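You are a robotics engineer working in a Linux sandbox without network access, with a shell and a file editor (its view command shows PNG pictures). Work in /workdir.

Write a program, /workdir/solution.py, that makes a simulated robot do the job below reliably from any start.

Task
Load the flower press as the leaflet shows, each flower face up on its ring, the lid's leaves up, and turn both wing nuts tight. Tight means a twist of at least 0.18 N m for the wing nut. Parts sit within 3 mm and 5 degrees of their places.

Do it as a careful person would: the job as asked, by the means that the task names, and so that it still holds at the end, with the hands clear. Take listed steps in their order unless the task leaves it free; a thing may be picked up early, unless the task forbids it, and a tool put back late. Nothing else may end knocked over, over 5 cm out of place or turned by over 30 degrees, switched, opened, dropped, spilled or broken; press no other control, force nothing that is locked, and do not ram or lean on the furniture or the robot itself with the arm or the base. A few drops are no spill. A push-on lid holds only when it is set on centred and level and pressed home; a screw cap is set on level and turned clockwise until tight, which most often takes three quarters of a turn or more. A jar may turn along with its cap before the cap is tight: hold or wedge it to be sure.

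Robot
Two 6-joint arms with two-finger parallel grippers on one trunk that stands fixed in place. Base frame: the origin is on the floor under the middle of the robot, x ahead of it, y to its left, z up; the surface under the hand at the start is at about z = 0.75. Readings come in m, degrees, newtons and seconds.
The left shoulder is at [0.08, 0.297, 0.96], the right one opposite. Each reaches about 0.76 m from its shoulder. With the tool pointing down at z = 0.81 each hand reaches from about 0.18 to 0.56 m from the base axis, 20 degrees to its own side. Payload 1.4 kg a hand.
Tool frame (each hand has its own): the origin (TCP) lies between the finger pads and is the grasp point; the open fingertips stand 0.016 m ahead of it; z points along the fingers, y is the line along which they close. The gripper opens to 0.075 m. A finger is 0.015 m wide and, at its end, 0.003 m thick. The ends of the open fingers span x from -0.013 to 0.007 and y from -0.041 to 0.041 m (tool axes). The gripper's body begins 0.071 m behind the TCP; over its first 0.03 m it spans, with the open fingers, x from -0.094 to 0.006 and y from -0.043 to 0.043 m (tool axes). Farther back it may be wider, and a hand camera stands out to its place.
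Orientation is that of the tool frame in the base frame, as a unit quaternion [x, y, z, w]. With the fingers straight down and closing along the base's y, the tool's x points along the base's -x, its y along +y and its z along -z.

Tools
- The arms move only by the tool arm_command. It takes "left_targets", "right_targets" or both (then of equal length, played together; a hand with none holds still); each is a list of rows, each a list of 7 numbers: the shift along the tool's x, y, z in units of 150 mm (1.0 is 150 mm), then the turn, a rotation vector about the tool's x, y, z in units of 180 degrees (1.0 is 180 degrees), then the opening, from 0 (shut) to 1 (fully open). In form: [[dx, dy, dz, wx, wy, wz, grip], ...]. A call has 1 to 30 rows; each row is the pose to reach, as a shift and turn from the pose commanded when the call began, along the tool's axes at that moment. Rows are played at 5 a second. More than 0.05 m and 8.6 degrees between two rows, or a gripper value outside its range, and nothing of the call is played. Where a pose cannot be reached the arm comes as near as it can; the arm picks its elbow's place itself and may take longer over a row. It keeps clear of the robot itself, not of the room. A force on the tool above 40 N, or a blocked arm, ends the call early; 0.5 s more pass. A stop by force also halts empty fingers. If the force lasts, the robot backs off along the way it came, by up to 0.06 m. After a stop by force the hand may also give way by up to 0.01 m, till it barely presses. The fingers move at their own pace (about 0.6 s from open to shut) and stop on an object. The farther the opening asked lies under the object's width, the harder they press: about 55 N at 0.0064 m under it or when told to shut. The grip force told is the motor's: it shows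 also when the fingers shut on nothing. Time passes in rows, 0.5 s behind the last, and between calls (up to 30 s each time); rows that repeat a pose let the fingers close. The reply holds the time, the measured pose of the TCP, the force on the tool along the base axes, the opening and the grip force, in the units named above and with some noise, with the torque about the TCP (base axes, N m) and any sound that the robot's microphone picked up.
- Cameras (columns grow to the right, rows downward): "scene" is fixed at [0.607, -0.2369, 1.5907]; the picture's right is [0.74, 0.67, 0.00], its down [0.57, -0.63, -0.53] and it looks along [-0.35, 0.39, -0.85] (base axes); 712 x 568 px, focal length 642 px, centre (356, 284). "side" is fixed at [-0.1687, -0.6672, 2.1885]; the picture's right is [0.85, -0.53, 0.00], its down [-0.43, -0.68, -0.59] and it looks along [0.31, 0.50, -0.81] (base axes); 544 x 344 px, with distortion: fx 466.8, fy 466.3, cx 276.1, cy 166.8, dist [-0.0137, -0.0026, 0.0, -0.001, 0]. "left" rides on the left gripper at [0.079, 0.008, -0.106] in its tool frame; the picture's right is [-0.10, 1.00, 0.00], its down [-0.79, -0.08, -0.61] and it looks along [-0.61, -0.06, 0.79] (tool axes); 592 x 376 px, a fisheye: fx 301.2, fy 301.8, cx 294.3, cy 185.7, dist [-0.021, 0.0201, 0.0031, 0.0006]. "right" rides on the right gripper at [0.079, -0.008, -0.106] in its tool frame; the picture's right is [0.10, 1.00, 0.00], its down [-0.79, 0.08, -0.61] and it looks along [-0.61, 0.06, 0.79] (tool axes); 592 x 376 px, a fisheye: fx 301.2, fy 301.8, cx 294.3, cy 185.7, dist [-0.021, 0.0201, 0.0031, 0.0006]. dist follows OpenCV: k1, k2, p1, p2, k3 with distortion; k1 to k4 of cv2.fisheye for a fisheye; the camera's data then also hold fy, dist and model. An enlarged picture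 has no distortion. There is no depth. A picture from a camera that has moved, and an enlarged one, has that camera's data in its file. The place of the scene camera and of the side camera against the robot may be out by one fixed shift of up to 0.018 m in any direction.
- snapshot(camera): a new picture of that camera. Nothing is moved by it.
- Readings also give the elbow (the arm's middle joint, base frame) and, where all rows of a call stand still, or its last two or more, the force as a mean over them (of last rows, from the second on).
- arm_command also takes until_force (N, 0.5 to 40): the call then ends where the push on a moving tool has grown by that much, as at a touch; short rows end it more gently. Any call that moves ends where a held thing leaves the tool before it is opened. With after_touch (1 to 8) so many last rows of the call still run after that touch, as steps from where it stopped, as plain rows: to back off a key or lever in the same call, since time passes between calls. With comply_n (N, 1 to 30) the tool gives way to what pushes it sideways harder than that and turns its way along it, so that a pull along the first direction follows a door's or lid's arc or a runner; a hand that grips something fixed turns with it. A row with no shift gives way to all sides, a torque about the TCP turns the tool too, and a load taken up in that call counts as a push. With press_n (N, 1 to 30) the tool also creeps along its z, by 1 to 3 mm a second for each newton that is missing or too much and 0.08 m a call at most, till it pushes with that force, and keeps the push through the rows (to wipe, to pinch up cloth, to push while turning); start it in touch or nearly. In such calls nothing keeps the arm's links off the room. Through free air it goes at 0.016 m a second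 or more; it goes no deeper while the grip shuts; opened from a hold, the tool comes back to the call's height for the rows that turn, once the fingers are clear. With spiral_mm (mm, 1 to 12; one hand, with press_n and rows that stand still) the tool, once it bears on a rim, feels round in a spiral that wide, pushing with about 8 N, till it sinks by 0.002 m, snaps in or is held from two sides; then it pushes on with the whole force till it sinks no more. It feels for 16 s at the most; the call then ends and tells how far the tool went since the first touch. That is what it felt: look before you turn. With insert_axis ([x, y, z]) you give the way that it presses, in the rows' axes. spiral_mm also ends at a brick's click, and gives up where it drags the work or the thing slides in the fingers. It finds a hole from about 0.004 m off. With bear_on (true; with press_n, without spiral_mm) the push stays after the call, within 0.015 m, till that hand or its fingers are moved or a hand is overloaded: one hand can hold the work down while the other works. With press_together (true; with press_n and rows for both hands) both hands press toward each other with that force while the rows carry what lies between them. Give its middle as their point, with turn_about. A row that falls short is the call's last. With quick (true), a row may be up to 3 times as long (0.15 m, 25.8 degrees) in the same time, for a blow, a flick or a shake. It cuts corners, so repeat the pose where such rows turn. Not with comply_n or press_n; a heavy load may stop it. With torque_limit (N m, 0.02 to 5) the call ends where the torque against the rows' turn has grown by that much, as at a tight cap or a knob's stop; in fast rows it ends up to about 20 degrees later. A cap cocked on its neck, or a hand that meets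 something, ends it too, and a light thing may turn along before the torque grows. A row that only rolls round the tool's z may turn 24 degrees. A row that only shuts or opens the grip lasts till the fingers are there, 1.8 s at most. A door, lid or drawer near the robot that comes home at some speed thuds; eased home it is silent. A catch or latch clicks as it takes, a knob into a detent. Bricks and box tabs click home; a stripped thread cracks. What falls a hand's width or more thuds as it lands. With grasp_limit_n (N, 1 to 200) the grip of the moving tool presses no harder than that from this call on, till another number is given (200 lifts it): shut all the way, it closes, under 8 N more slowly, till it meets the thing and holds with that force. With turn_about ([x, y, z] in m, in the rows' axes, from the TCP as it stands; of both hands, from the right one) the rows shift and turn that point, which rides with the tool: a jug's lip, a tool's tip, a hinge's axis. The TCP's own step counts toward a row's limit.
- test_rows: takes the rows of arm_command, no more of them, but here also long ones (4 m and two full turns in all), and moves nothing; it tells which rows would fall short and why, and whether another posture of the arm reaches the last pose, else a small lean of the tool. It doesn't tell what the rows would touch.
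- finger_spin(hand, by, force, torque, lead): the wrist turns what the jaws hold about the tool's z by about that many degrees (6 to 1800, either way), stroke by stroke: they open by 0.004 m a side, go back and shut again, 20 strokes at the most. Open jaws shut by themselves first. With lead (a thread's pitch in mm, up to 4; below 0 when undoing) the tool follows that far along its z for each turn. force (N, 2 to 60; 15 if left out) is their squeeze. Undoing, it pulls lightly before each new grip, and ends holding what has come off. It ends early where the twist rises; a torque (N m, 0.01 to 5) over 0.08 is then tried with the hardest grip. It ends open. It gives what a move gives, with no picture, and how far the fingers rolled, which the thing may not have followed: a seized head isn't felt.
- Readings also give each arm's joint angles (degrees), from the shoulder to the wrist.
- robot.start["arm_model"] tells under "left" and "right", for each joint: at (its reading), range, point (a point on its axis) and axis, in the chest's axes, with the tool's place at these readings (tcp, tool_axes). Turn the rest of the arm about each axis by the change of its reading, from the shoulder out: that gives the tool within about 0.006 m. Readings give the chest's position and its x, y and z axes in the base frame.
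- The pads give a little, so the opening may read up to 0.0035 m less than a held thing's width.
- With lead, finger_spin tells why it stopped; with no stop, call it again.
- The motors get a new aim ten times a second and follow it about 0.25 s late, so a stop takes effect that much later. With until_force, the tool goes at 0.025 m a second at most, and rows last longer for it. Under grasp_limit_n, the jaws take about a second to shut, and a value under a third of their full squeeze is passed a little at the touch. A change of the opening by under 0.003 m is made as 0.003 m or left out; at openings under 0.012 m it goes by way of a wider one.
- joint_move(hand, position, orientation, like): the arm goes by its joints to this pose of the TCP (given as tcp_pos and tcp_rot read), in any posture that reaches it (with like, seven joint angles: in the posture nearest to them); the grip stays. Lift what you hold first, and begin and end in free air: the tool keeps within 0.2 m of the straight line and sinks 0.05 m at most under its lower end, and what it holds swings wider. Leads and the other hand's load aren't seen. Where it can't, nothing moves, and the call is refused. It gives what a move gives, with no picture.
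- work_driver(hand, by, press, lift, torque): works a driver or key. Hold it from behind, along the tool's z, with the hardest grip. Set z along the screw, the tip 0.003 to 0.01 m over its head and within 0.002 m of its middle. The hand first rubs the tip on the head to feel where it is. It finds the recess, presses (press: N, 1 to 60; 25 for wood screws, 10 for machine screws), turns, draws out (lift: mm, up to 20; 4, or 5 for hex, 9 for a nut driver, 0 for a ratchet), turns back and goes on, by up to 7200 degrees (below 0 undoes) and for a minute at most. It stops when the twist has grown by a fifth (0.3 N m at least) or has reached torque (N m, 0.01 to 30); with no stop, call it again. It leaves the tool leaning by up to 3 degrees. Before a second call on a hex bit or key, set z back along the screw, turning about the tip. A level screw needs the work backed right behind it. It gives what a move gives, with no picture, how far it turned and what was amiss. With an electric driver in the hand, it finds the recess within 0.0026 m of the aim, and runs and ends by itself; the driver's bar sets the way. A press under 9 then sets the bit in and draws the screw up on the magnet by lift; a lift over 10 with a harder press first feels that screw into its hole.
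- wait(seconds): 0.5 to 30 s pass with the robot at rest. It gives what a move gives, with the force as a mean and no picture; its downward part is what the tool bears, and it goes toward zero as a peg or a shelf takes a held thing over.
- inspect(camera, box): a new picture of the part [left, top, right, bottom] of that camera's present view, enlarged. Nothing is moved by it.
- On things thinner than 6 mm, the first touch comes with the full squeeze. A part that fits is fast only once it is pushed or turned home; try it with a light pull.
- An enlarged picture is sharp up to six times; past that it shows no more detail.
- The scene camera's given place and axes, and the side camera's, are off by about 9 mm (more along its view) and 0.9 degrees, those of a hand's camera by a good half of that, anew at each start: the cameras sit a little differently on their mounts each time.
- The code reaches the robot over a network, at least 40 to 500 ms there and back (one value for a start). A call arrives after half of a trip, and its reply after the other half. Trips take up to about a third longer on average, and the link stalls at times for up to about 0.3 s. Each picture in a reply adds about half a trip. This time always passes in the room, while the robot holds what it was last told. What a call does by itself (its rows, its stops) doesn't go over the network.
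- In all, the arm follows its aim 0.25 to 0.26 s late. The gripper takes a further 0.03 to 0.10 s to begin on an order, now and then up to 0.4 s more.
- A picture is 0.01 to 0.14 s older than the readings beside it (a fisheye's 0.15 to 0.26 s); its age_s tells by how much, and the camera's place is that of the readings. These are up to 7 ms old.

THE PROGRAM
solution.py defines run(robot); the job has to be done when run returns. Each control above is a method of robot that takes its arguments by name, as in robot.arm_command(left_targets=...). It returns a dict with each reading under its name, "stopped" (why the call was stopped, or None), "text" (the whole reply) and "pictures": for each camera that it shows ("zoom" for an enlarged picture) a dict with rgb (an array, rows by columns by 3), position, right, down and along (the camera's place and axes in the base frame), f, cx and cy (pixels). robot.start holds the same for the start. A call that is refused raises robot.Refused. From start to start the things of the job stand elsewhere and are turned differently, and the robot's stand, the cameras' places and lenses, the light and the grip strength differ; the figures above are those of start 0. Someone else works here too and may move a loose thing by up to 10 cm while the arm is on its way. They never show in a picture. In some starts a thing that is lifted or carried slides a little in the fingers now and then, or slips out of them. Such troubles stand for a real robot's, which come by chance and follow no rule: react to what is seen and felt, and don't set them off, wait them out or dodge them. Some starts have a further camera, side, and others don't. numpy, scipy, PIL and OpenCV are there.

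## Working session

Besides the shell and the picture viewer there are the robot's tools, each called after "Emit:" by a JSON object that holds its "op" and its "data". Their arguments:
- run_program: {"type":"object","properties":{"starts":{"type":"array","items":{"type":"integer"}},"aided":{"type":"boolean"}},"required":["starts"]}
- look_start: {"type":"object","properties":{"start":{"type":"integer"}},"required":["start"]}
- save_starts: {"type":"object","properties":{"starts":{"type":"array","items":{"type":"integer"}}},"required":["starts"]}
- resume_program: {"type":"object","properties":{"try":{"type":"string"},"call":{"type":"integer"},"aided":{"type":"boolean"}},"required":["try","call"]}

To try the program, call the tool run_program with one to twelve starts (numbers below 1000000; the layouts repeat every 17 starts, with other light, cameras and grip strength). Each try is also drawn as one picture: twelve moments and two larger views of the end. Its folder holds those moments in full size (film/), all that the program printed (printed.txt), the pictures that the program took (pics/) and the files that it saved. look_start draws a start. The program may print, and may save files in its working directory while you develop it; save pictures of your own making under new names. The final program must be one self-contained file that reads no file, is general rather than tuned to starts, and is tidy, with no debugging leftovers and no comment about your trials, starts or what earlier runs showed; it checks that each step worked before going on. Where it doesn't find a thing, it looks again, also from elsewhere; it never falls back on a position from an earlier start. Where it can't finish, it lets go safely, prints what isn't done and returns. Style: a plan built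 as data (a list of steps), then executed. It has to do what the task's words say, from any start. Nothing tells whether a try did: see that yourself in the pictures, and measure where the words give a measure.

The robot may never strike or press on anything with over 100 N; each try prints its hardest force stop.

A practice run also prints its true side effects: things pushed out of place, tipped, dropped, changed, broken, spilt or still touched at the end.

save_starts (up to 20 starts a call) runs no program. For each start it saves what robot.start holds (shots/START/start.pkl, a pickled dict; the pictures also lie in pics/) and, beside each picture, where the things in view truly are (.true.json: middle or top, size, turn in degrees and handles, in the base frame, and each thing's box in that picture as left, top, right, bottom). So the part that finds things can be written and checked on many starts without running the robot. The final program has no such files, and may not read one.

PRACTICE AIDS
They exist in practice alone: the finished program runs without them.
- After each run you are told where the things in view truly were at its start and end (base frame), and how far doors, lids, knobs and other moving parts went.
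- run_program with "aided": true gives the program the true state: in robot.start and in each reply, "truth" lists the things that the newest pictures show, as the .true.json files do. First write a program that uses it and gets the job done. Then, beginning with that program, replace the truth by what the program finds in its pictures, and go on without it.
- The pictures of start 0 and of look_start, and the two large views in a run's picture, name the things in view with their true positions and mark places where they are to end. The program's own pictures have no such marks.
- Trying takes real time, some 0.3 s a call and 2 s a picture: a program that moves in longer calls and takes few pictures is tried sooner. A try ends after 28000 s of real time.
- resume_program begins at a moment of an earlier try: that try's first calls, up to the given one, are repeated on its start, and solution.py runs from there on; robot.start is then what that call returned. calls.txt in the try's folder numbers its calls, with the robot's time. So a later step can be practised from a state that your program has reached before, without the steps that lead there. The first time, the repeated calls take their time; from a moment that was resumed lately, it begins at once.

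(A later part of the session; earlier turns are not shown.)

```bash
cd /workdir && cat src/f_room.py src/g_sight.py
```

```text
# ---------------------------------------------------------------------- seeing and moving about

SIGHT = vec(-0.2, 0, 0.98)
REACHES = (12, 8, 5, 3, 2)
NEARBY = MM * np.array([[0, 0], [3, 3], [-3, 3], [3, -3], [-3, -3]])
NUT_REACHES, NUT_SCORE = (16, 12, 8, 6, 4, 3), 0.45
HOVER = 0.028
EASE = np.array([20, 20, 30, 12, 20, 12])


class Room:
    """The arms and the things, and how to look at them and move between them."""

    def __init__(self, robot):
        self.robot, self.belief = robot, Belief()
        belief = self.belief
        self.left, self.right = self.arms = [Arm(robot, belief, s) for s in ("left", "right")]
        self.board = Board(belief, "board", (0.34, 0.70, 0.009))
        self.board.put(shift(0.41, 0.05, BOARD_TOP), [0.08, 0.1, 1e-4, 0.02, 0.02, 5])
        self.base = Base(belief, "base", (0.19, 0.0553, 0.012), (0, 0.74, 0.77))
        self.white = Thing(belief, "white pad", (0.186, 0.0538, 0.005), (0.55, 0.36, 0.33),
                           np.vstack([HOLES, RINGS]))
        self.green = Thing(belief, "green pad", (0.186, 0.0538, 0.005), (0.23, 0, 0.47), HOLES)
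        self.lid = Thing(belief, "lid", (0.19, 0.0553, 0.012), (0.29, 0.66, 0.72),
                         np.vstack([HOLES, LEAVES]))
        self.plates = [self.lid, self.green, self.white, self.base]
        self.flowers = [Flower(belief, colour) for colour in HUES]
        self.nuts = [Nut(belief), Nut(belief)]
        self.things = [self.board, *self.plates, *self.flowers, *self.nuts]
        self.leads, self.blanks = [], []

    def other(self, arm):
        return self.right if arm is self.left else self.left

    def obstacles(self, arm, without=()):
        """Boxes that this arm has to keep out of: their poses and their half sizes."""
        x, y = self.board.pose[:2, 3]
        leaflet = pose(ry(25), (x + 0.195, y - 0.03, TABLE)) @ shift(0.05, 0, 0.15)
        boxes = [(shift(x, y, TABLE - 0.103), vec(2, 2, 0.2)), (leaflet, vec(0.1, 0.52, 0.3)),
                 (shift(x + 0.2, y + 0.62, TABLE), vec(0.4, 0.4, 0.34)),
                 (shift(z=0.7), vec(0.25, 1.0, 0.52) + 2 * arm.shyness)]
        for thing in self.things:
            if thing.known and thing not in without and thing is not arm.held:
                boxes += [(thing.pose @ pose(p=middle), size) for middle, size in thing.blocks()]
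        other = self.other(arm)
        if other not in without:
            boxes += [(other.pose @ pose(p=middle), size) for middle, size in other.blocks()]
        return np.array([T for T, _ in boxes]), np.array([size for _, size in boxes]) / 2

    def clearance(self, arm, poses, opening=None, without=(), load=True):
        """The room that is left round the hand at each pose. Its far parts are given more."""
        points = hand_points(arm.opening if opening is None else opening)
        spare = 0.06 * norm(points * [1, 0, 1] - UP * FINGERTIP)
        if load and arm.held:
            points = np.vstack([points, apply(arm.hold, arm.held.points())])
            spare = np.pad(spare, (0, len(points) - len(spare)))
        room = np.full(poses.shape[:-2], np.inf)
        for box, half in zip(*self.obstacles(arm, without)):
            local = abs(apply(inv(box) @ poses, points)) - half
            outside = np.maximum(np.maximum(local[..., 0], local[..., 1]), local[..., 2])
            room = np.minimum(room, (outside - spare).min(-1))
        return room

    def choose(self, arm, stages, cost, margin=0.0, tries=240, **conditions):
        """The cheapest candidate whose pose at every stage is in reach and clear: index and cost."""
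        stages = np.stack(np.broadcast_arrays(*stages), 1)
        q = arm.joints(stages)
        slack = np.minimum(q - JOINT_RANGE[0], JOINT_RANGE[1] - q)
        cost = cost + (np.maximum(0, 1 - slack / EASE) ** 2).sum(-1).max(-1)
        order = [i for i in np.argsort(cost) if slack[i].min() > 1.5][:tries]
        for start in range(0, len(order), 12):
            batch = np.array(order[start:start + 12])
            clear = batch[self.clearance(arm, stages[batch], **conditions).min(1) > margin]
            if len(clear):
                return clear[0], cost[clear[0]]
        return None, np.inf

    @staticmethod
    def leg(arm, A, B):
        """From A to B in a straight line if the arm can, else by its joints."""
        q = np.linspace(arm.joints(A), arm.joints(B), 4 + int(norm(gap(A, B)[:3]) / 0.015
                                                              + norm(gap(A, B)[3:]) / 8))
        errors = arm.belief.x[arm.slot]
        path = arm.foot(errors) @ forward(q + errors[:6] + droop(q)) @ twist(errors[11:])
        straight = pose(path[:, :3, :3], np.linspace(A[:3, 3], B[:3, 3], len(q)))
        smooth = abs(np.diff(arm.joints(straight), axis=0)).max() < 25
        return straight if smooth and arm.slack(straight[1:-1]).min() > 0 else path

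    @staticmethod
    def raised(arm, T, height):
        """T at this height or more, drawn in toward the shoulder where that needs it."""
        inward = unit((arm.shoulder[:3, 3] - T[:3, 3]) * [1, 1, 0])
        lifted = pose(T[:3, :3], T[:3, 3] + UP * max(0, height - T[2, 3])
                      + inward * np.arange(0, 0.1, 0.01)[:, None])
        return lifted[np.argmax(np.minimum(arm.slack(lifted), 2))]

    def travel(self, arm, T):
        """Goes to T by the lowest way that is clear."""
        arm.back_off()
        start = arm.pose
        needed = min(0.008, self.clearance(arm, np.array([start, T])).min() - 0.001)
        routes = [[start, T]]
        for lift in (0, 0.015, 0.03, 0.05, 0.08, 0.12):
            height = max(start[2, 3], T[2, 3]) + lift
            routes.append([start, self.raised(arm, start, height), self.raised(arm, T, height), T])
        routes.append([*routes[-2][:2], hand((0.28, 0.25 * arm.sign, 0.95)), *routes[-2][2:]])
        for route in routes:
            path = np.concatenate([self.leg(arm, *ends) for ends in zip(route, route[1:])])
            if self.clearance(arm, path).min() > needed:
                return arm.sweep(path)
        raise Setback(f"the {arm.side} arm has no clear way")

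    def park(self, arm):
        aside = hand((0.24, 0.40 * arm.sign, 0.98))
        if norm(gap(arm.pose, aside)[:3]) > 0.05:
            self.travel(arm, aside)

    def nearer(self, point):
        return self.left if point[1] > 0 else self.right

    def view(self, arm, point, distance, heading=None, along=-UP):
        """Takes the camera to look at a point from about this far, the hand toward this heading."""
        self.park(self.other(arm))
        headings, tilts, rolls, scales = grid(range(-150, 151, 15), (-25, -12, 0, 12, 25),
                                              (-20, -10, 0, 10, 20), (0.9, 1, 1.15))
        poses = hand(np.zeros(3), headings, tilts, rolls)
        rays = apply(poses, SIGHT)
        poses[:, :3, 3] = point - (scales * distance)[:, None] * rays - apply(poses, arm.mount[:3, 3])
        cost = 10 * (1 - rays @ along) + 2 * abs(scales - 1)
        if heading is None:
            cost += (wrap(headings - yaw_of(arm.pose @ pose(DOWN))) / 150) ** 2
        else:
            cost += (wrap(headings - heading) / 40) ** 2
        best, _ = self.choose(arm, [poses], cost, margin=0.012)
        if best is None:
            raise Setback(f"the {arm.side} hand finds no place to look from")
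        self.travel(arm, poses[best])

    def relative(self, arm, thing, x):
        """The thing's pose in the camera, for values x of the arm's and the thing's slots."""
        return inv(arm.true_pose(x[..., :-6]) @ arm.mount) @ nudged(thing.origin, x[..., -6:])

    def doubt(self, arm, thing):
        """The covariance of the thing's pose against this arm's camera, in the thing's frame."""
        slot = np.r_[arm.slot, thing.slot]
        believed = self.relative(arm, thing, self.belief.x[slot])
        return self.belief.covariance(
            slot, lambda x: untwist(inv(believed) @ self.relative(arm, thing, x)))

    def fit(self, arm, picture, thing, guess=None, offsets=NEARBY):
        """Fits a thing where it is believed to be, or from a guess of its pose in the camera."""
        guess = inv(arm.camera) @ thing.pose if guess is None else guess
        spread = 2 * self.doubt(arm, thing) + spread_of(*[1 * MM] * 3, 0.3, 0.3, 1)
        return max((Fit(picture, thing.edges, guess @ shift(*offset), spread, REACHES)
                    for offset in offsets), key=lambda fit: fit.match + fit.marked)

    def absorb(self, arm, thing, fit, gate=40):
        noise = np.linalg.inv(fit.information / 1.5 ** 2 + spread_of(*[1] * 3, *[1e-3] * 3))
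        noise += spread_of(*[0.2 * MM] * 3, *[0.1] * 3)
        return self.belief.update(
            np.r_[arm.slot, thing.slot],
            lambda x: untwist(inv(fit.pose) @ self.relative(arm, thing, x)), noise, gate)

    def board_guess(self, arm, picture):
        """Lays the board's outline round its blue, however far off the arm may still be."""
        blue = picture.board_mask()
        if not blue.any():
            return None
        outline = np.zeros(blue.shape, np.uint8)
        cv2.polylines(outline, [cv2.convexHull(cv2.findNonZero(np.uint8(blue)))], True, 1, 3)
        usable = ndimage.binary_erosion(picture.hidden == 0, iterations=6)
        pixels = np.argwhere((outline > 0) & blue & usable)[:, ::-1]
        if len(pixels) < 200:
            return None
        rays = picture.ray(pixels[::len(pixels) // 150])
        slot = np.r_[arm.slot, self.board.slot]
        mean = self.belief.x[slot]
        root = np.linalg.cholesky(self.belief.P[np.ix_(slot, slot)] + 1e-12 * np.eye(len(slot)))

        def misses(u, scale):
            camera = inv(self.relative(arm, self.board, mean + root @ u))
            outside = (abs(on_level(camera, rays, 0)[:, :2]) - self.board.size[:2] / 2).max(1)
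            return np.r_[np.sign(outside) * np.sqrt(np.log1p((outside / scale) ** 2)), u]

        u = np.zeros(len(slot))
        for scale in (0.03, 0.01, 0.004):
            u = least_squares(misses, u, max_nfev=20, args=[scale]).x
        return self.relative(arm, self.board, mean + root @ u)

    def oriented(self, arm):
        """Whether this arm knows where the board is."""
        return np.diag(self.doubt(arm, self.board))[:3].max() < 0.006 ** 2

    def see_board(self, arm, picture):
        guess = None if self.oriented(arm) else self.board_guess(arm, picture)
        if guess is not None or self.oriented(arm):
            fit = self.fit(arm, picture, self.board, guess)
            if fit.match > 0.5 and fit.seen > 0.15:
                self.absorb(arm, self.board, fit)

    def level(self, height):
        return self.board.pose @ shift(z=height - BOARD_TOP)

    def floor_under(self, points, without=None):
        """The height of what a loose thing at each point would lie on."""
        local = apply(inv(self.board.pose), points)[..., :2]
        floor = np.full(local.shape[:-1], TABLE)
        for top, size in ((0 * UP, self.board.size), Board.STAND, Board.REST):
            floor[(abs(local - top[:2]) < size[:2] / 2).all(-1)] = BOARD_TOP + top[2]
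        for plate in self.plates:
            if plate.known and plate is not without:
                over = (abs(apply(inv(plate.pose), points)) < plate.size / 2)[..., :2].all(-1)
                floor = np.where(over, np.maximum(floor, plate.pose[2, 3] + plate.rise), floor)
        return floor

    def plate_guesses(self, arm, picture, plate):
        """Level poses at which a patch of the plate's colour has the plate's size and shape."""
        cell, level = 3 * MM, self.level(BOARD_TOP + 0.018 + plate.rise)
        places, colours, covered = picture.flattened(inv(arm.camera) @ level, 0.25, 0.45, cell)
        like = np.exp(-0.5 * norm((colours - plate.colour) / [0.35, 0.11, 0.11]) ** 2) * covered
        offsets = cell * vec(*np.mgrid[-36:37, -36:37], 0)
        found = []
        for yaw in range(-90, 90, 5):
            outside = (abs(offsets @ rz(yaw)) - plate.size / 2)[..., :2].max(-1)
            inside, border = outside < -cell, (outside > cell) & (outside < 4 * cell)
            score = cv2.filter2D(like, -1, inside / inside.sum() - border / border.sum(),
                                 borderType=cv2.BORDER_CONSTANT)
            peaks = (score > 0.2) & (score == ndimage.maximum_filter(score, 15))
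            found += [(value, place, yaw) for value, place in zip(score[peaks], places[peaks])]
        guesses = []
        for _, place, yaw in sorted(found, key=lambda item: -item[0]):
            T = level @ pose(rz(yaw), place)
            if all(norm(gap(T, other)[:3]) > 0.03 for other in guesses):
                T[2, 3] = self.floor_under(T[:3, 3]) + plate.height
                if plate.last_seen is not None and T[:3, 0] @ plate.last_seen[:3, 0] < 0:
                    T = T @ pose(rz(180))
                guesses.append(T)
        return guesses[:3]

    def see_plate(self, arm, picture, plate):
        """Confirms a plate where it is believed to be, and learns from it."""
        fit = self.fit(arm, picture, plate)
        return fit.good and self.absorb(arm, plate, fit)

    def spot_plate(self, arm, picture, plate):
        """Looks for a plate anywhere in the picture."""
        for guess in self.plate_guesses(arm, picture, plate):
            if all(norm(gap(guess, other.pose)[:2]) > 0.02
                   for other in self.plates if other.known and other is not plate):
                plate.put(guess, FLAT)
                fit = self.fit(arm, picture, plate, offsets=[*NEARBY, (-0.012, 0), (0.012, 0)])
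                if fit.good and self.absorb(arm, plate, fit):
                    return True
        plate.origin = None
        return False

    def spot_flower(self, arm, picture, flower):
        """Looks for a flower anywhere in the picture."""
        to_camera = inv(arm.camera)
        level = self.level(PEG_TOP)
        place = picture.rosette(to_camera @ level, flower.colour, 0.25, 0.45, 2 * MM)
        flower.origin = None
        if place is not None:
            point = apply(level, place)
            floor = self.floor_under(point)
            on_peg = floor == STAND_TOP and norm(place[:2] - Board.PEGS[:, :2]).min() < 0.012
            height = (PEG_TOP if on_peg else floor) + flower.height
            flower.put(pose(level[:3, :3] @ rz(90),
                            on_level(arm.camera, apply(to_camera, point), height)), FLAT)
            if not self.see_flower(arm, picture, flower):
                flower.origin = None
        return flower.known

    def see_flower(self, arm, picture, flower):
        """Confirms a flower within 0.012 m of where it is believed to be."""
        face = inv(arm.camera) @ flower.pose @ shift(z=-PETALS)
        place = picture.rosette(face, flower.colour, 0.034, 0.034, 0.4 * MM)
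        if place is None or norm(place) > 0.012:
            return False
        seen = unit(apply(face, place))

        def miss(x):
            return unit(apply(self.relative(arm, flower, x), -PETALS * UP))[..., :2] - seen[:2]

        flower.put(flower.pose, FLAT)
        return self.belief.update(np.r_[arm.slot, flower.slot], miss, spread_of(0.002, 0.002))

    def nut_leads(self, arm, picture):
        """Places in a wide picture where sharp edges run all ways and nothing known lies."""
        to_camera, level = inv(arm.camera), self.level(BOARD_TOP + 0.002)
        for thing in self.things:
            for middle, size in thing.blocks()[thing is self.board:] if thing.known else []:
                corners = middle + (size + 0.006) * grid(*[(-0.5, 0.5)] * 3).T
                picture.hide(apply(to_camera @ thing.pose, corners), rim=2)
        places, colours, covered = picture.flattened(to_camera @ level, 0.225, 0.42, MM)
        covered = ndimage.binary_erosion(covered & (places[..., 0] < 0.205), iterations=3)
        xx, xy, yy = slopes(colours)
        weight = covered * np.clip(np.sqrt(xx + yy) / 0.05 - 0.4, 0, 1) / (xx + yy + 1e-9)
        xx, xy, yy = (cv2.GaussianBlur(np.float32(weight * part), (0, 0), 9) for part in (xx, xy, yy))
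        score = xx + yy - np.hypot(xx - yy, 2 * xy)
        peaks = (score > 0.3) & (score == ndimage.maximum_filter(score, 41))
        return list(zip(score[peaks], apply(level, places[peaks])))

    def match_nut(self, picture, nut, groups, reach):
        """The best fit from groups of guesses in the camera, and its score."""
        fits = []
        for guesses, count in groups:
            scores, poses = picture.search(nut.edges, guesses, 0.6 * MM, reach)
            fits += [Fit(picture, nut.edges, guess, spread_of(*[0.003] * 3, *[8] * 3), NUT_REACHES, 0)
                     for guess in poses[np.argsort(-scores)[:count]]]
        scores = [picture.search(nut.edges, fit.pose[None], 0.3 * MM, 0.4 * MM)[0][0]
                  if fit.seen > 0.4 else 0 for fit in fits]
        return fits[np.argmax(scores)], max(scores)

    def spot_nut(self, arm, nut, point):
        """Takes a close picture, and looks for a nut in any attitude near the point."""
        picture, floor = arm.picture(point, 0.04), self.floor_under(point)
        yaws, tilts, rolls = grid(range(0, 360, 10), (90, 120, 140, 160), range(-30, 31, 15))
        attitudes = ((rz(np.arange(0, 360, 6)) @ rx(Nut.LYING), 2), (rz(np.arange(0, 180, 8)), 1),
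                     (rz(yaws) @ ry(rolls) @ rx(tilts), 6))
        fit, score = self.match_nut(picture, nut, [(inv(arm.camera) @ nut.resting(R, point, floor), n)
                                                   for R, n in attitudes], 0.018)
        T = arm.camera @ fit.pose
        middle = apply(T, Nut.MIDDLE)
        if score < NUT_SCORE or any(norm(middle - other.middle) < 0.012
                                    for other in self.nuts if other.known):
            return False
        nut.put(T, ANY_WAY)
        for tilt in (0, Nut.LYING, -Nut.LYING):
            flat = nut.resting(rz(yaw_of(T)) @ rx(tilt), middle, self.floor_under(middle))
            if norm(gap(T, flat)[3:]) < 5 and abs(gap(T, flat)[2]) < 0.004:
                nut.put(flat, SEATED)
        self.absorb(arm, nut, fit, np.inf)
        return True

    def see_nut(self, arm, picture, nut):
        """Confirms a nut where it is believed to be, and learns from it."""
        guesses = inv(arm.camera) @ pose(rz(np.array([-6, 0, 6])) @ nut.pose[:3, :3], nut.pose[:3, 3])
        fit, score = self.match_nut(picture, nut, [(guesses, 2)], 0.005)
        return score > NUT_SCORE - 0.08 and self.absorb(arm, nut, fit, 80)

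    def follow_leads(self, nut, count):
        """Looks closely at the likeliest leads until the nut is found."""
        for _ in range(count):
            settled = self.blanks + [other.middle for other in self.nuts if other.known]
            self.leads = [(score, point) for score, point in self.leads
                          if all(norm((point - place)[:2]) > 0.02 for place in settled)]
            if nut.known or not self.leads:
                return
            point = max(self.leads, key=lambda lead: lead[0])[1]
            arm = self.nearer(point)
            self.blanks.append(point)
            with contextlib.suppress(Setback):
                self.view(arm, point, 0.19)
                self.spot_nut(arm, nut, point)

    def scan(self, arm):
        """Takes a wide picture, and learns from all that lies open in it."""
        picture = arm.picture()
        if arm.mount is arm.told_mount:
            arm.find_mount(picture)
        self.see_board(arm, picture)
        if self.oriented(arm):
            for plate in self.plates:
                if plate.known:
                    fit = self.fit(arm, picture, plate)
                    if not (fit.good and self.absorb(arm, plate, fit)) and fit.seen > 0.6:
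                        plate.lose()
                if not plate.known and not plate.loaded:
                    self.spot_plate(arm, picture, plate)
            for flower in self.flowers:
                if not flower.known and not flower.loaded:
                    self.spot_flower(arm, picture, flower)
            self.leads += self.nut_leads(arm, picture)

    def survey(self, arm):
        """Finds the board from its end on this arm's side, then looks along it."""
        for across, along, heading in ((0, 0.28, -75), (0, 0.36, -75), (0, 0.22, -40),
                                       (-0.05, 0.3, 0), (0, 0.42, -90)):
            self.view(arm, apply(self.board.pose, (across, along * arm.sign, 0)), 0.34,
                      heading * arm.sign)
            self.scan(arm)
            if self.oriented(arm):
                break
        else:
            raise Setback(f"the {arm.side} hand does not find the board")
        for along, heading in ((0.22, 15), (0.03, -70)):
            self.view(arm, apply(self.board.pose, (0, along * arm.sign, 0)), 0.3, heading * arm.sign)
            self.scan(arm)

    def locate(self, thing):
        """Searches for a thing whose place is not known, beginning where it was last seen."""
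        if thing.known:
            return
        places = apply(self.board.pose, grid((-0.11, 0.11), (-0.26, -0.09, 0.09, 0.26), [0]).T)
        if thing.last_seen is not None:
            last = vec(*apply(thing.last_seen, thing.blocks()[0][0])[:2], BOARD_TOP)
            places = np.vstack([last, places[np.argsort(norm(places - last))]])
            self.leads, self.blanks = [(1, last)], []
        for heading in (-50, 30):
            for place in places:
                if isinstance(thing, Nut):
                    self.follow_leads(thing, 3)
                if thing.known:
                    return
                arm = self.nearer(place)
                with contextlib.suppress(Setback):
                    self.view(arm, place, 0.25, heading * arm.sign)
                    self.scan(arm)
        if not thing.known:
            raise Setback(f"the {thing.name} is nowhere to be seen")
```

```bash
cd /workdir && cat src/h_hands.py src/i_steps.py
```

```text
    def confirm(self, arm, *things):
        """Checks the things, and the hand's load, in one picture taken from where the hand is."""
        picture = arm.picture(things[0].middle, things[0].size[0] * 0.6 + 0.02)
        if arm.held and not isinstance(arm.held, Nut):
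            self.see_load(arm, picture)
        arm.hide_load(picture)
        for thing in things:
            see = {Flower: self.see_flower, Nut: self.see_nut}.get(type(thing), self.see_plate)
            if not see(arm, picture, thing):
                thing.lose()
                raise Setback(f"the {thing.name} is not where it was")

    def see_load(self, arm, picture=None, turned=12):
        """Finds how the load sits in the fingers."""
        thing, guess = arm.held, inv(arm.mount) @ arm.hold
        if picture is None:
            picture = arm.picture(apply(arm.pose, arm.hold[:3, 3]), thing.size[0] * 0.6 + 0.012)
        if isinstance(thing, Flower):
            place = picture.rosette(guess @ shift(z=-PETALS), thing.colour, 0.034, 0.034, 0.4 * MM)
            found = None if place is None else guess @ pose(p=place)
        elif isinstance(thing, Nut):
            turns = pose(rot(grid(*[np.arange(-turned, turned + 1, 12)] * 3).T), Nut.MIDDLE)
            fit, score = self.match_nut(picture, thing, [(guess @ turns @ pose(p=-Nut.MIDDLE), 4)],
                                        0.008)
            found = fit.pose if score > NUT_SCORE - 0.1 else None
        else:
            fit = Fit(picture, thing.edges, guess, spread_of(0.004, 0.002, 0.003, 3, 4, 1),
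                      (24, 18, *REACHES))
            found = fit.pose if fit.good else None
        if found is None:
            raise Setback(f"the {thing.name} does not sit well in the fingers")
        arm.hold = arm.mount @ found

    def take(self, arm, thing, target, force, width, touch=False):
        """Picks a thing up with the tool at the target, which follows where the thing is seen."""
        self.park(self.other(arm))
        arm.opening, before = min(FULL_OPENING, width + 0.014), thing.pose
        self.travel(arm, shift(z=HOVER) @ target)
        self.confirm(arm, thing)
        moved = gap(before, thing.pose) * [1, 1, 0, 0, 0, 1]
        target = nudged(pose(p=before[:3, 3]), moved) @ pose(p=-before[:3, 3]) @ target
        arm.settle(shift(z=0.008) @ target, 1.5 * MM, 3 * MM)
        if touch:
            arm.slide(shift(z=-0.003) @ target, 0.003)
        else:
            arm.settle(target, 2 * MM, MM)
        opening = arm.opening
        if gap(target, arm.pose)[2] < 0.004:
            arm.grip(0, force)
        if not thing.fits(arm.width):
            arm.grip(opening)
            arm.slide(shift(z=HOVER) @ arm.pose)
            thing.lose()
            raise Setback(f"the fingers have missed the {thing.name}")
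        arm.held, arm.hold, arm.held_width = thing, inv(arm.pose) @ thing.pose, arm.width
        arm.hold[1, 3] -= apply(arm.hold, thing.blocks()[0][0])[1]
        thing.lose()
        arm.slide(shift(z=0.015) @ arm.pose)

    def release(self, arm, spread=FLAT, gap_a_side=0.006):
        """Opens the fingers round the load, and lifts them clear of it."""
        thing, arm.held = arm.held, None
        thing.put(arm.pose @ arm.hold, spread)
        arm.grip(min(FULL_OPENING, arm.width + 2 * gap_a_side))
        arm.slide(shift(z=HOVER + 0.01) @ arm.pose)

    def space(self, thing, poses):
        """How far the thing at each pose would be from the other things and the board's edge."""
        points = apply(poses, thing.points())
        room = (self.board.size / 2 - abs(apply(inv(self.board.pose), points)))[..., :2].min(-1) + 0.02
        for other in self.things:
            for middle, size in other.blocks()[other is self.board:] if other.known else []:
                if other is not thing and not other.loaded:
                    outside = abs(apply(inv(other.pose), points) - middle) - size / 2
                    room = np.minimum(room, outside[..., :2].max(-1))
        return room.min(-1)

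    def places(self, spacing):
        return apply(self.board.pose, grid(np.arange(-0.15, 0.151, spacing),
                                           np.arange(-0.22, 0.151, spacing), [0]).T)

    def set_down(self, arm):
        """Lays the load on a free part of the board, as near as may be."""
        thing, now = arm.held, arm.pose @ arm.hold
        places = self.places(0.015)
        lying = not isinstance(thing, Nut)
        poses = np.concatenate([
            pose(rz(yaw + yaw_of(now)) if lying else rz(yaw) @ now[:3, :3], places)
            for yaw in (0, -45, 45, 90, -90)])
        tools = poses @ inv(arm.hold)
        lowest = np.minimum(apply(poses[0], thing.points())[:, 2].min() - thing.FEET,
                            apply(tools[0], hand_points(arm.width))[:, 2].min())
        poses = shift(z=BOARD_TOP - lowest) @ poses
        tools, room = poses @ inv(arm.hold), self.space(thing, poses)
        cost = norm(gap(now, poses) * [5, 5, 0, 0, 0, 0.005]) + 100 * np.maximum(0, 0.035 - room)
        best, _ = self.choose(arm, [tools, shift(z=HOVER) @ tools], cost, opening=arm.width + 0.012)
        if best is not None:
            self.travel(arm, shift(z=0.012) @ tools[best])
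            arm.slide(tools[best], 0.004)
        self.release(arm)
        thing.lose()


def fingertips(width):
    return grid((-0.006, 0.006), (-width / 2, width / 2), [FINGERTIP]).T


def sunk(tools, width, height, touch):
    """The tool poses moved until both fingertips reach this height, or one if they touch there."""
    tips = apply(tools, fingertips(width))[..., 2]
    tips = np.minimum(tips[:, :2], tips[:, 2:])
    return shift(z=height - (tips.min(1) if touch else tips.max(1))) @ tools


# ------------------------------------------------------------------------------ loading the press

def plate_grips(room, plate):
    """Tool poses that take a plate across its width, their costs, and whether they touch down."""
    headings, tilts, rolls, offsets = grid((0, 180), range(-20, 41, 10), (-8, -4, 0, 4, 8),
                                           (-0.03, -0.015, 0, 0.015))
    tools = plate.pose @ hand(vec(offsets * np.cos(np.radians(headings)), 0, 0), headings, tilts, rolls)
    cost = (tilts / 30) ** 2 + abs(rolls) / 4 + ((offsets + 0.008) / 0.025) ** 2
    height = plate.pose[2, 3] - min(plate.size[2] + 0.5 * MM, 0.01)
    floor = room.floor_under(plate.middle, plate)
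    if floor < REST_TOP - MM and height < floor + MM:
        return sunk(tools, plate.size[1], floor, True), cost + abs(rolls), True
    return sunk(tools, plate.size[1], height, False), cost, False


def look_round(room):
    for arm in room.arms:
        room.survey(arm)
    for thing in room.things:
        room.locate(thing)
    room.right.nut, room.left.nut = sorted(room.nuts, key=lambda nut: nut.middle[1])


def site_cost(poses):
    return (((poses[..., 0, 3] - 0.34) / 0.05) ** 2 + (poses[..., 1, 3] / 0.04) ** 2
            + (wrap(yaw_of(poses) - 90, 180) / 15) ** 2)


def site_press(room):
    """Sets the press crosswise before the robot, where each hand reaches over one stud."""
    base = room.base
    room.locate(base)
    places = room.places(0.01) + UP * base.height
    sites = np.concatenate([pose(rz(yaw), places) for yaw in (-100, -90, -80)])
    sites = np.concatenate([[base.pose], sites[site_cost(sites) < 8]])
    cost = site_cost(sites) + (np.maximum(0, 0.04 - room.space(base, sites)) / 0.012) ** 2
    if cost[0] < cost.min() + 1.5:
        return
    tools, cost, site = *plate_grips(room, base)[:2], sites[cost.argmin()]
    options = []
    for arm, there in itertools.product(room.arms, (site, site @ pose(rz(180)))):
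        placed = there @ inv(base.pose) @ tools
        best, total = room.choose(arm, [tools, shift(z=HOVER) @ tools, placed, shift(z=HOVER) @ placed],
                                  cost, without=[base, *room.arms], opening=0.07)
        options.append((total, arm, best, there))
    _, arm, best, site = min(options, key=lambda option: option[0])
    if best is None:
        raise Setback("neither hand can take the base")
    room.take(arm, base, tools[best], FIRM, base.size[1])
    room.travel(arm, shift(z=0.015) @ site @ inv(arm.hold))
    room.see_load(arm)
    arm.settle(shift(z=0.003) @ site @ inv(arm.hold), 2 * MM)
    arm.slide(shift(z=-0.001) @ site @ inv(arm.hold), 0.003)
    room.release(arm)
    base.put(pose(rz(yaw_of(base.pose)), vec(*base.pose[:2, 3], site[2, 3])), FLAT)
    room.confirm(arm, base)


def find_front(room):
    """Turns the base's frame so that its lettered side, the leaflet's front, lies toward -y."""
    base, arm = room.base, room.right
    room.locate(base)
    near = -1 if base.pose[0, 1] > 0 else 1
    side = pose(rx(90), base.size * [0, near / 2, -0.5])
    room.view(arm, apply(base.pose, side[:3, 3]), 0.19, yaw_of(base.pose) + 90 * -near,
              unit(vec(0.7, 0, -0.7)))
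    picture = arm.picture(base.middle, 0.13)
    fit = room.fit(arm, picture, base)
    if fit.match < 0.5:
        base.lose()
        raise Setback("the base is not where it was")
    if picture.lettered(fit.pose @ side) == (near > 0):
        base.origin = base.origin @ pose(rz(180))


def thread_plate(room, plate):
    """Lowers a plate over both studs."""
    base = room.base
    room.locate(base)
    if plate.loaded:
        return
    room.locate(plate)
    covered = [flower for flower in room.flowers if flower.loaded and base.cover is room.white]
    seat = base.rise + max([flower.height for flower in covered], default=0)
    tools, cost, touch = plate_grips(room, plate)

    def over(height, flip):
        return base.pose @ pose(rz(flip), UP * (height + plate.size[2]))

    options = []
    for arm, flip in itertools.product(room.arms, (0, 180)):
        placed = over(seat, flip) @ inv(plate.pose) @ tools
        best, total = room.choose(
            arm, [tools, shift(z=HOVER) @ tools, placed, shift(z=0.045) @ placed], cost,
            without=[base, plate, room.board, *room.flowers, *room.arms], opening=0.068)
        options.append((total, arm, best, flip))
    _, arm, best, flip = min(options, key=lambda option: option[0])
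    if best is None:
        raise Setback(f"neither hand can take the {plate.name}")
    room.take(arm, plate, tools[best], MODERATE, plate.size[1], touch)
    room.see_load(arm)
    for _ in range(4):
        beside = shift(np.array([-0.07, 0.07])) @ over(STUD_HEIGHT + 0.012, flip) @ inv(arm.hold)
        ease = np.minimum(arm.slack(beside) / 10, room.clearance(arm, beside) / 0.008)
        room.travel(arm, beside[np.argmax(np.minimum(ease, 1))])
        room.confirm(arm, base)
        arm.settle(over(STUD_HEIGHT + 0.01, flip) @ inv(arm.hold), 3 * MM, 4 * MM)
        arm.settle(over(STUD_HEIGHT + 0.003, flip) @ inv(arm.hold), 0.7 * MM)
        arm.slide(over(max(seat + MM, STUD_HEIGHT - 0.009), flip) @ inv(arm.hold), 0.003)
        base.loosen(PUSHED)
        room.see_load(arm)
        holes = apply(inv(base.pose) @ arm.pose @ arm.hold, vec([-STUD, STUD], 0, -plate.size[2]))
        if holes[:, 2].max() < STUD_HEIGHT - 0.004:
            break
        arm.slide(shift(z=0.022) @ arm.pose)
    else:
        raise Setback(f"the {plate.name} does not go over the studs")
    arm.slide(shift(z=seat + MM - holes[:, 2].mean()) @ arm.pose, 0.006)
    room.release(arm)
    base.add_plate(plate, seat)
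    for flower in covered:
        flower.origin = None
    room.confirm(arm, base)


def ring_of(room, flower):
    """Where along the base the flower's ring lies."""
    return RING * (room.flowers.index(flower) - 1)


def off_ring(room, flower):
    return norm(apply(inv(room.base.pose), flower.middle)[:2] - [ring_of(room, flower), 0])


def lay_flower(room, flower):
    """Lays a flower in the middle of its ring on the white pad."""
    base, ring, flower.loaded = room.base, ring_of(room, flower), False
    room.locate(base)
    room.locate(flower)
    attitude = flower.pose[:3, :3]

    def seat(height=0.0):
        return pose(attitude, apply(base.pose, (ring, 0, base.rise + flower.height + height)))

    for _ in range(4):
        if off_ring(room, flower) < 1.5 * MM:
            flower.loaded = True
            return
        underside = flower.pose[2, 3] - flower.height
        touch = underside - room.floor_under(flower.middle) < 0.004
        headings, tilts = grid(range(-180, 180, 15), range(-20, 41, 10))
        tools = sunk(hand(flower.middle, headings, tilts), flower.size[1],
                     underside - 0.5 * MM * (not touch), touch)
        placed = seat(0.002) @ inv(flower.pose) @ tools
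        options = []
        for arm in room.arms:
            best, total = room.choose(
                arm, [tools, shift(z=HOVER) @ tools, placed, shift(z=HOVER) @ placed],
                (tilts / 30) ** 2, -0.002, without=[flower, *room.arms], opening=0.044)
            options.append((total, arm, best))
        _, arm, best = min(options, key=lambda option: option[0])
        if best is None:
            raise Setback(f"neither hand can take the {flower.name}")
        room.take(arm, flower, tools[best], GENTLE, flower.size[1], touch)
        room.travel(arm, seat(HOVER) @ inv(arm.hold))
        room.confirm(arm, base)
        arm.settle(seat(0.0025) @ inv(arm.hold), 0.7 * MM, 1.3 * MM)
        room.release(arm, gap_a_side=0.004)
        flower.put(seat(), FLAT)
        base.filled.add(ring)
        room.confirm(arm, base, flower)
    raise Setback(f"the {flower.name} does not stay in the middle of its ring")


def check_flowers(room):
    """Looks at all the flowers once more before they are covered, and lays strayed ones again."""
    for flower in room.flowers:
        lay_flower(room, flower)
    room.view(room.right, room.base.middle, 0.2, yaw_of(room.base.pose) % 180 - 90)
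    room.confirm(room.right, room.base, *room.flowers)
    if max(off_ring(room, flower) for flower in room.flowers) > 2 * MM:
        raise Setback("a flower has strayed from its ring")
```

```bash
cd /workdir && cat src/j_nuts.py src/k_turn.py src/l_plan.py
```

```text
# ------------------------------------------------------------------------- standing the nuts up
# A pinch is the two points of a nut that the pads meet, and how far askew it may be taken.

BY_TIPS = MM * np.array([[-17, 0, 14], [17, 0, 14]]), 9.0
BY_FACES = MM * np.array([[0, 0, 0], [0, 0, 9.2]]), 28.0
BY_SIDES = MM * np.array([[0, -6.5, 4.6], [0, 6.5, 4.6]]), 18.0
TILTS, STANDING_LEAN = np.linspace(-33, 53, 18), 36


def pad_depth(points):
    """How far points in the tool frame lie within the outline of the pads."""
    x, z = points[..., 0], points[..., 2]
    return np.minimum(np.minimum(5.6 * MM - x, FINGERTIP - z), 0.771 * x - 0.637 * z + 14.3 * MM)


def pinches(room, nut, pinch):
    """Tool poses that pinch a nut so: poses, the nut's width in each, costs, and floor contact."""
    contacts, tolerance = apply(nut.pose, pinch[0]), pinch[1]
    headings, tilts, rolls, offsets = grid(range(0, 360, 5), (-31, -25, -15, 0, 15, 30, 38, 45, 51),
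                                           range(-15, 16, 5), MM * np.arange(-6, 7, 2))
    tools = hand(contacts.mean(0), headings, tilts, rolls)
    askew = np.degrees(np.arccos(abs(tools[:, :3, 1] @ unit(contacts[1] - contacts[0])) - 1e-9))
    near = askew < 1.5 * tolerance
    tools, askew, rolls = tools[near], askew[near], rolls[near]
    across = apply(inv(tools) @ nut.pose, nut.rims[:, :3])[..., 1]
    widths = np.ptp(across, axis=1)
    tools = (shift(z=-0.006) @ pose(p=offsets[near, None] * unit(tools[:, :3, 0] * [1, 1, 0]))
             @ tools @ shift(y=across.min(1) + widths / 2, z=-FINGERTIP))
    ends = np.array([apply(T, np.vstack([fingertips(width + 0.02), fingertips(width + 0.008),
                                         fingertips(norm(contacts[1] - contacts[0]))]))
                     for T, width in zip(tools, widths)]).reshape(-1, 12, 3)
    lift = np.maximum(0, (room.floor_under(ends) - ends[..., 2]).max(1))
    tools = shift(z=lift) @ tools
    depth = pad_depth(apply(inv(tools), contacts)).min(1)
    cost = (askew / tolerance) ** 2 + (rolls / 12) ** 2 + np.maximum(0, 1 - depth / (4 * MM)) ** 2 * 6
    held = depth > 0.5 * MM
    return tools[held], widths[held], cost[held], lift[held] > 0


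def off_rest(nuts, standing):
    """By how many degrees nuts at these poses are off standing, or off lying on their side."""
    rests = rx([0] if standing else [Nut.LYING, -Nut.LYING])[:, 2]
    return np.degrees(np.arccos(np.clip(nuts[..., 2, :3] @ rests.T, -1, 1))).min(-1)


def standing_lean(holds):
    """How near to upright the hand can bring nuts that it holds like this, just over the board."""
    return off_rest(hand(np.zeros(3), 0, TILTS)[:, None] @ holds, True).min(0)


def from_above(nuts):
    """The tool poses that hold upright nuts by their wing tips."""
    return nuts @ hand(UP * (0.007 + FINGERTIP), 90)


def pick_nut(room, nut, user):
    """Picks a nut up, if possible so that it can then be stood on its foot."""
    tools, widths, cost, touch = map(np.concatenate, zip(*[
        pinches(room, nut, pinch) for pinch in (BY_TIPS, BY_FACES, BY_SIDES)]))
    lean = standing_lean(inv(tools) @ nut.pose)
    cost = cost + np.where(lean < STANDING_LEAN, lean / 30, 8)
    options = []
    for arm in room.arms:
        best, total = room.choose(arm, [tools, shift(z=HOVER) @ tools], cost + (arm is not user),
                                  -0.003, tries=1500, without=[nut, *room.arms], opening=0.048)
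        options.append((total, arm, best))
    _, arm, best = min(options, key=lambda option: option[0])
    if best is None:
        raise Setback(f"neither hand can take the {nut.name}")
    room.take(arm, nut, tools[best], MODERATE, widths[best], touch[best])
    room.see_load(arm, turned=24)
    return arm


def settings(room, arm, standing):
    """Tool poses that set the held nut on a free part of the board, and their costs."""
    attitudes = hand(np.zeros(3), 0, *grid(TILTS, (-10, -5, 0, 5, 10)))
    off = off_rest(attitudes @ arm.hold, standing) + 20 * abs(attitudes[:, 2, 1])
    attitudes = attitudes @ pose(p=-apply(arm.hold, Nut.MIDDLE))
    points = np.vstack([apply(arm.hold, arm.held.rims[:, :3]), fingertips(arm.width)])
    attitudes = shift(z=-apply(attitudes, points)[..., 2].min(1)) @ attitudes
    places = room.places(0.02)
    space = room.space(arm.held, pose(p=places))
    place, heading, attitude = np.int32(
        grid(np.flatnonzero(space > 0.025), range(0, 360, 15), np.argsort(off)[:4]))
    tools = pose(rz(heading), places[place]) @ attitudes[attitude]
    cost = (off[attitude] / 4 + 8 * np.maximum(0, 1 - space[place] / 0.06) ** 2
            + norm(gap(arm.pose, tools) * [2, 2, 0, 0.003, 0.003, 0.003]))
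    reached = arm.slack(tools) > 2
    return tools[reached], cost[reached]


def retakings(nuts, standing):
    """The two likeliest tool poses for taking each nut again, once it has come to rest."""
    places = apply(nuts, Nut.MIDDLE) * [1, 1, 0] + UP * BOARD_TOP
    if standing:
        return [from_above(pose(rz(yaw_of(nuts) + flip), places)) for flip in (0, 180)]
    wings = np.degrees(np.arctan2(nuts[:, 1, 2], nuts[:, 0, 2]))
    return [hand(places + 0.016 * UP, wings + flip, tilt) for flip, tilt in ((0, -31), (180, 50))]


def put_nut(room, arm, user):
    """Stands the held nut where the user can take it, or else lays it down more handily."""
    nut, standing = arm.held, standing_lean(arm.hold[None])[0] < STANDING_LEAN + 4
    tools, cost = settings(room, arm, standing)
    again = np.concatenate(retakings(tools @ arm.hold, standing))
    cost = np.tile(cost, 2) + 10 * np.maximum(0, 1 - user.slack(again) / 12) ** 2
    few = np.argsort(cost)[:2500]
    tools, clear = tools[few % len(tools)], room.clearance(user, again[few], 0.05, room.arms)
    best, _ = room.choose(arm, [tools, shift(z=HOVER) @ tools],
                          cost[few] + 1000 * np.maximum(0, 0.002 - clear), -0.001, tries=1200,
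                          without=room.arms, opening=0.046)
    if best is None:
        raise Setback(f"there is no place for the {nut.name}")
    room.travel(arm, shift(z=0.014) @ tools[best])
    arm.settle(shift(z=0.006) @ tools[best], 3 * MM, 1.5 * MM)
    arm.slide(shift(z=-0.5 * MM) @ tools[best], 0.003)
    room.release(arm)
    nut.lose()


def stand_nut(room, user):
    """Brings an arm's nut to stand on its foot. Returns the pose in which that arm can take it."""
    nut = user.nut
    for _ in range(5):
        room.locate(nut)
        tools = from_above(nut.pose @ pose(rz([0, 180])))
        if lean_of(nut.pose) < 5:
            best, _ = room.choose(user, [tools, shift(z=HOVER) @ tools], np.zeros(2),
                                  without=[nut, *room.arms], opening=0.048)
            if best is not None:
                return tools[best]
        put_nut(room, pick_nut(room, nut, user), user)
    raise Setback(f"the {nut.name} does not come to stand")


# ------------------------------------------------------------------------- turning the nuts tight

PITCH, TIGHT = 1 * MM, 0.3
NUT_OPENING, BOSS_OPENING, WING_PLAY = 0.05, 0.0105, 10
BOSS_GRIP = UP * (4 * MM + FINGERTIP)


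def end_of(room, arm):
    """Which way along the base the end on this arm's side lies."""
    return arm.sign * np.sign(room.base.pose[1, 0])


def on_stud(room, arm, height):
    return apply(room.base.pose, (STUD * end_of(room, arm), 0, height))


def upright(T):
    return pose(rz(yaw_of(T)), T[:3, 3])


def steady_press(room, arm):
    """Grips the press by this arm's end, leaning away from the other stud."""
    base, end = room.base, end_of(room, arm)
    if arm.astride is base:
        return
    tilts, rolls, places = grid(range(20, 51, 5), (-5, 0, 5), (0.07, 0.078, 0.086))
    tools = base.pose @ hand(vec(end * places, 0, 0), 90 + 90 * end, tilts, rolls)
    tools = sunk(tools @ shift(z=-FINGERTIP), base.size[1], base.pose[2, 3] - 0.006, False)
    backed = tools @ shift(z=-0.05)
    cost = abs(tilts - 40) / 10 + abs(rolls) / 3 + abs(places - 0.078) / 0.01
    best, _ = room.choose(arm, [tools, backed], cost, without=[base, *room.arms], opening=0.07)
    if best is None:
        raise Setback(f"the {arm.side} hand cannot hold the press")
    target = inv(base.pose) @ tools[best]
    arm.opening = FULL_OPENING
    room.travel(arm, backed[best])
    room.confirm(arm, base)
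    arm.astride = base
    arm.slide(base.pose @ target)
    arm.settle(base.pose @ target, 1.5 * MM)
    arm.grip(0, MODERATE)
    base.loosen(PUSHED)
    if not base.fits(arm.width):
        raise Setback("the fingers have missed the press")


def swing(room, arm, point):
    """The first and the last heading of the widest clockwise turn of the tool at a point."""
    ahead = point - arm.shoulder[:3, 3]
    headings = np.degrees(np.arctan2(ahead[1], ahead[0])) + np.arange(150, -151, -5)
    tools = hand(point, headings)
    clear = room.clearance(arm, tools, NUT_OPENING, [room.base, *room.nuts], load=False) > 0
    free = clear & (arm.slack(tools) > 5)
    if free.sum() < 40:
        raise Setback(f"the {arm.side} hand has no room to turn over its stud")
    runs = ndimage.label(free)[0]
    return headings[runs == np.bincount(runs[free]).argmax()][[0, -1]]


def wind(arm, axis, tool, angle, pace):
    """Turns the tool clockwise down the thread. Returns whether it has met a tight twist."""
    angles = np.linspace(0, angle, 1 + int(np.ceil(angle / pace)))[1:]
    screw = pose(rz(-angles), axis - UP * PITCH * angles[:, None] / 360)
    stopped = arm.follow(screw @ pose(p=-axis) @ tool, torque_limit=TIGHT, quick=pace > 8)
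    return "torque" in (stopped or "")


def start_nut(room, arm):
    """Sets this arm's nut on its stud, and turns it into the thread."""
    base, nut = room.base, arm.nut
    room.take(arm, nut, stand_nut(room, arm), MODERATE, nut.size[0])
    room.see_load(arm)
    first, last = swing(room, arm, on_stud(room, arm, STUD_HEIGHT) + BOSS_GRIP) + [-5, 5]

    def over(height):
        yaw = first + yaw_of(pose(DOWN) @ arm.hold)
        return pose(rz(yaw), on_stud(room, arm, STUD_HEIGHT + height)) @ inv(arm.hold)

    room.travel(arm, over(0.022))
    steady_press(room, room.other(arm))
    for _ in range(4):
        room.confirm(arm, base)
        room.see_load(arm)
        arm.settle(over(0.003), 0.6 * MM)
        pressed = over(-0.006)
        arm.slide(pressed, 0.002)
        room.see_load(arm)
        foot = (arm.pose @ arm.hold)[:3, 3]
        if (foot - on_stud(room, arm, STUD_HEIGHT))[2] < -1.4 * MM:
            break
        arm.slide(over(0.022))
    else:
        raise Setback(f"the {nut.name} does not go onto its stud")
    arm.held, arm.astride, nut.loaded = None, nut, True
    wind(arm, foot, pressed, first - last, 7.5)
    nut.put(upright(arm.pose @ arm.hold), ON_STUD)
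    arm.grip(NUT_OPENING)
    face_nut(room, arm)
    see_on_stud(room, arm)


def see_on_stud(room, arm):
    """Confirms a nut on its stud. Returns how far it is turned back from where it was believed."""
    nut = arm.nut
    guesses = inv(arm.camera) @ nut.pose @ pose(rz(np.arange(0, 180, 8)))
    fit, score = room.match_nut(arm.picture(nut.middle, 0.04), nut, [(guesses, 3)], 0.009)
    turned = yaw_of(arm.camera @ fit.pose) - yaw_of(nut.pose)
    nut.origin = nut.origin @ pose(rz(turned))
    nut.loosen(ON_STUD * [2, 2, 0.1, 0.5, 0.5, 1])
    if score < NUT_SCORE - 0.08 or not room.absorb(arm, nut, fit, 80):
        nut.lose()
        raise Setback(f"the {nut.name} is not seen on its stud")
    return wrap(turned, 180)


def face_nut(room, arm):
    """Swings the open hand back round its nut. Returns its aim, and the angle then left ahead."""
    point = arm.nut.pose[:3, 3] + BOSS_GRIP
    first, last = swing(room, arm, point)
    heading = first - (first - yaw_of(arm.nut.pose) + WING_PLAY) % 180
    tool = hand(point, heading)
    if norm(gap(arm.pose, tool)[3:]) > 12:
        arm.sweep(room.leg(arm, arm.pose, tool))
    return tool, heading - last


def reach_nut(room, arm):
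    """Brings the open fingers round a nut on its stud, while the other hand steadies the press."""
    nut = arm.nut
    if arm.astride is nut:
        return
    room.locate(room.base)
    if site_cost(room.base.pose) > 12:
        site_press(room)
    stud = on_stud(room, arm, STUD_HEIGHT - 0.005)
    if nut.loaded and nut.known:
        nut.put(shift(*stud[:2], nut.pose[2, 3]), ON_STUD)
    elif nut.loaded:
        nut.lose(pose(p=stud))
    room.locate(nut)
    nut.loaded = norm(nut.pose[:3, 3] - stud) < 0.01 and lean_of(nut.pose) < 10
    if not nut.loaded:
        return start_nut(room, arm)
    steady_press(room, room.other(arm))
    point = nut.pose[:3, 3] + BOSS_GRIP
    tool = hand(point, swing(room, arm, point)[0] - 50)
    room.travel(arm, shift(z=HOVER) @ tool)
    see_on_stud(room, arm)
    arm.astride, arm.opening = nut, NUT_OPENING
    arm.slide(pose(tool[:3, :3], nut.pose[:3, 3] + BOSS_GRIP))
    face_nut(room, arm)
    see_on_stud(room, arm)


def stroke(room, arm, pace):
    """Closes the fingers lightly on the nut's boss, so that they drive a wing, and turns.

    Returns how far the nut has gone, and whether it has resisted with a tight twist.
    """
    nut = arm.nut
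    tool, angle = face_nut(room, arm)
    arm.settle(tool, 2 * MM, 1.5 * MM)
    arm.grip(BOSS_OPENING, FIRM)
    if arm.width > 0.02:
        raise Setback(f"the fingers do not close round the {nut.name}")
    before = arm.pose
    resisted = wind(arm, nut.pose[:3, 3], tool, angle, pace)
    turned = (10 - gap(before, arm.pose)[5]) % 360 - 10
    nut.origin = shift(z=-PITCH * turned / 360) @ nut.origin @ pose(rz(-turned))
    arm.grip(NUT_OPENING)
    face_nut(room, arm)
    return turned - see_on_stud(room, arm), resisted


def screw_on(room, arm):
    """Puts this arm's nut on, and runs it down its stud until it is about to touch the lid."""
    reach_nut(room, arm)
    for _ in range(16):
        above = arm.nut.pose[:3, 3] - on_stud(room, arm, room.base.rise)
        if above[2] < 0.7 * PITCH or stroke(room, arm, 14)[1]:
            return
    raise Setback(f"the {arm.nut.name} does not run down its stud")


def tighten(room, arm):
    """Turns this arm's nut until it resists and goes no farther. Returns how far it has gone."""
    reach_nut(room, arm)
    total = 0
    for _ in range(16):
        turned, resisted = stroke(room, arm, 6.5)
        total += turned
        if resisted and turned < 20:
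            return total
    raise Setback(f"the {arm.nut.name} does not come tight")


def tighten_both(room):
    """Tightens the nuts in turn, until one is found tight after the other has been tightened."""
    for visit, arm in enumerate([room.right, room.left] * 4):
        if tighten(room, arm) < 20 and visit > 0:
            return
    raise Setback("the wing nuts do not stay tight")


# -------------------------------------------------------------------------------------- the job

TRIES = 5


def clear_hands(room):
    for arm in room.arms:
        arm.back_off()
    for arm in room.arms:
        room.park(arm)


def make_plan(room):
    """The steps of the job: what each is to achieve, its function, and that function's arguments."""
    return [
        ("find all the parts", look_round),
        ("set the press within reach of both hands", site_press),
        ("find the front of the press", find_front),
        ("put on the white pad, rings up", thread_plate, room.white),
        *[(f"lay the {flower.name} on its ring", lay_flower, flower) for flower in room.flowers],
        ("check all three flowers", check_flowers),
        ("put on the green pad", thread_plate, room.green),
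        ("put on the lid, leaves up", thread_plate, room.lid),
        *[(f"stand the {arm.side} wing nut up", stand_nut, arm) for arm in room.arms],
        *[(f"screw on the {arm.side} wing nut", screw_on, arm) for arm in room.arms],
        ("turn both wing nuts tight", tighten_both),
        ("take the hands clear", clear_hands),
    ]


def let_go(room):
    """Frees both hands: they draw back from the press, and lay down what they carry."""
    for arm in room.arms:
        with contextlib.suppress(Setback, room.robot.Refused):
            arm.back_off()
    for arm in room.arms:
        with contextlib.suppress(Setback, room.robot.Refused):
            arm.slide(room.raised(arm, arm.pose, min(arm.pose[2, 3] + HOVER, 0.87)))
        for _ in range(2):
            with contextlib.suppress(Setback, room.robot.Refused):
                if arm.held:
                    room.set_down(arm)


def carry_out(room, aim, step, *arguments):
    """Tries a step until it comes off, and tells whether it has."""
    for _ in range(TRIES):
        try:
            step(room, *arguments)
            print(f"Done: {aim}.")
            return True
        except (Setback, room.robot.Refused) as trouble:
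            print(f"Trouble ({aim}): {trouble}.")
            let_go(room)
    return False


def run(robot):
    room = Room(robot)
    plan = make_plan(room)
    while plan and carry_out(room, *plan[0]):
        del plan[0]
    if plan:
        with contextlib.suppress(Setback, robot.Refused):
            clear_hands(room)
        print("Not done: " + "; ".join(aim for aim, *_ in plan) + ".")
```

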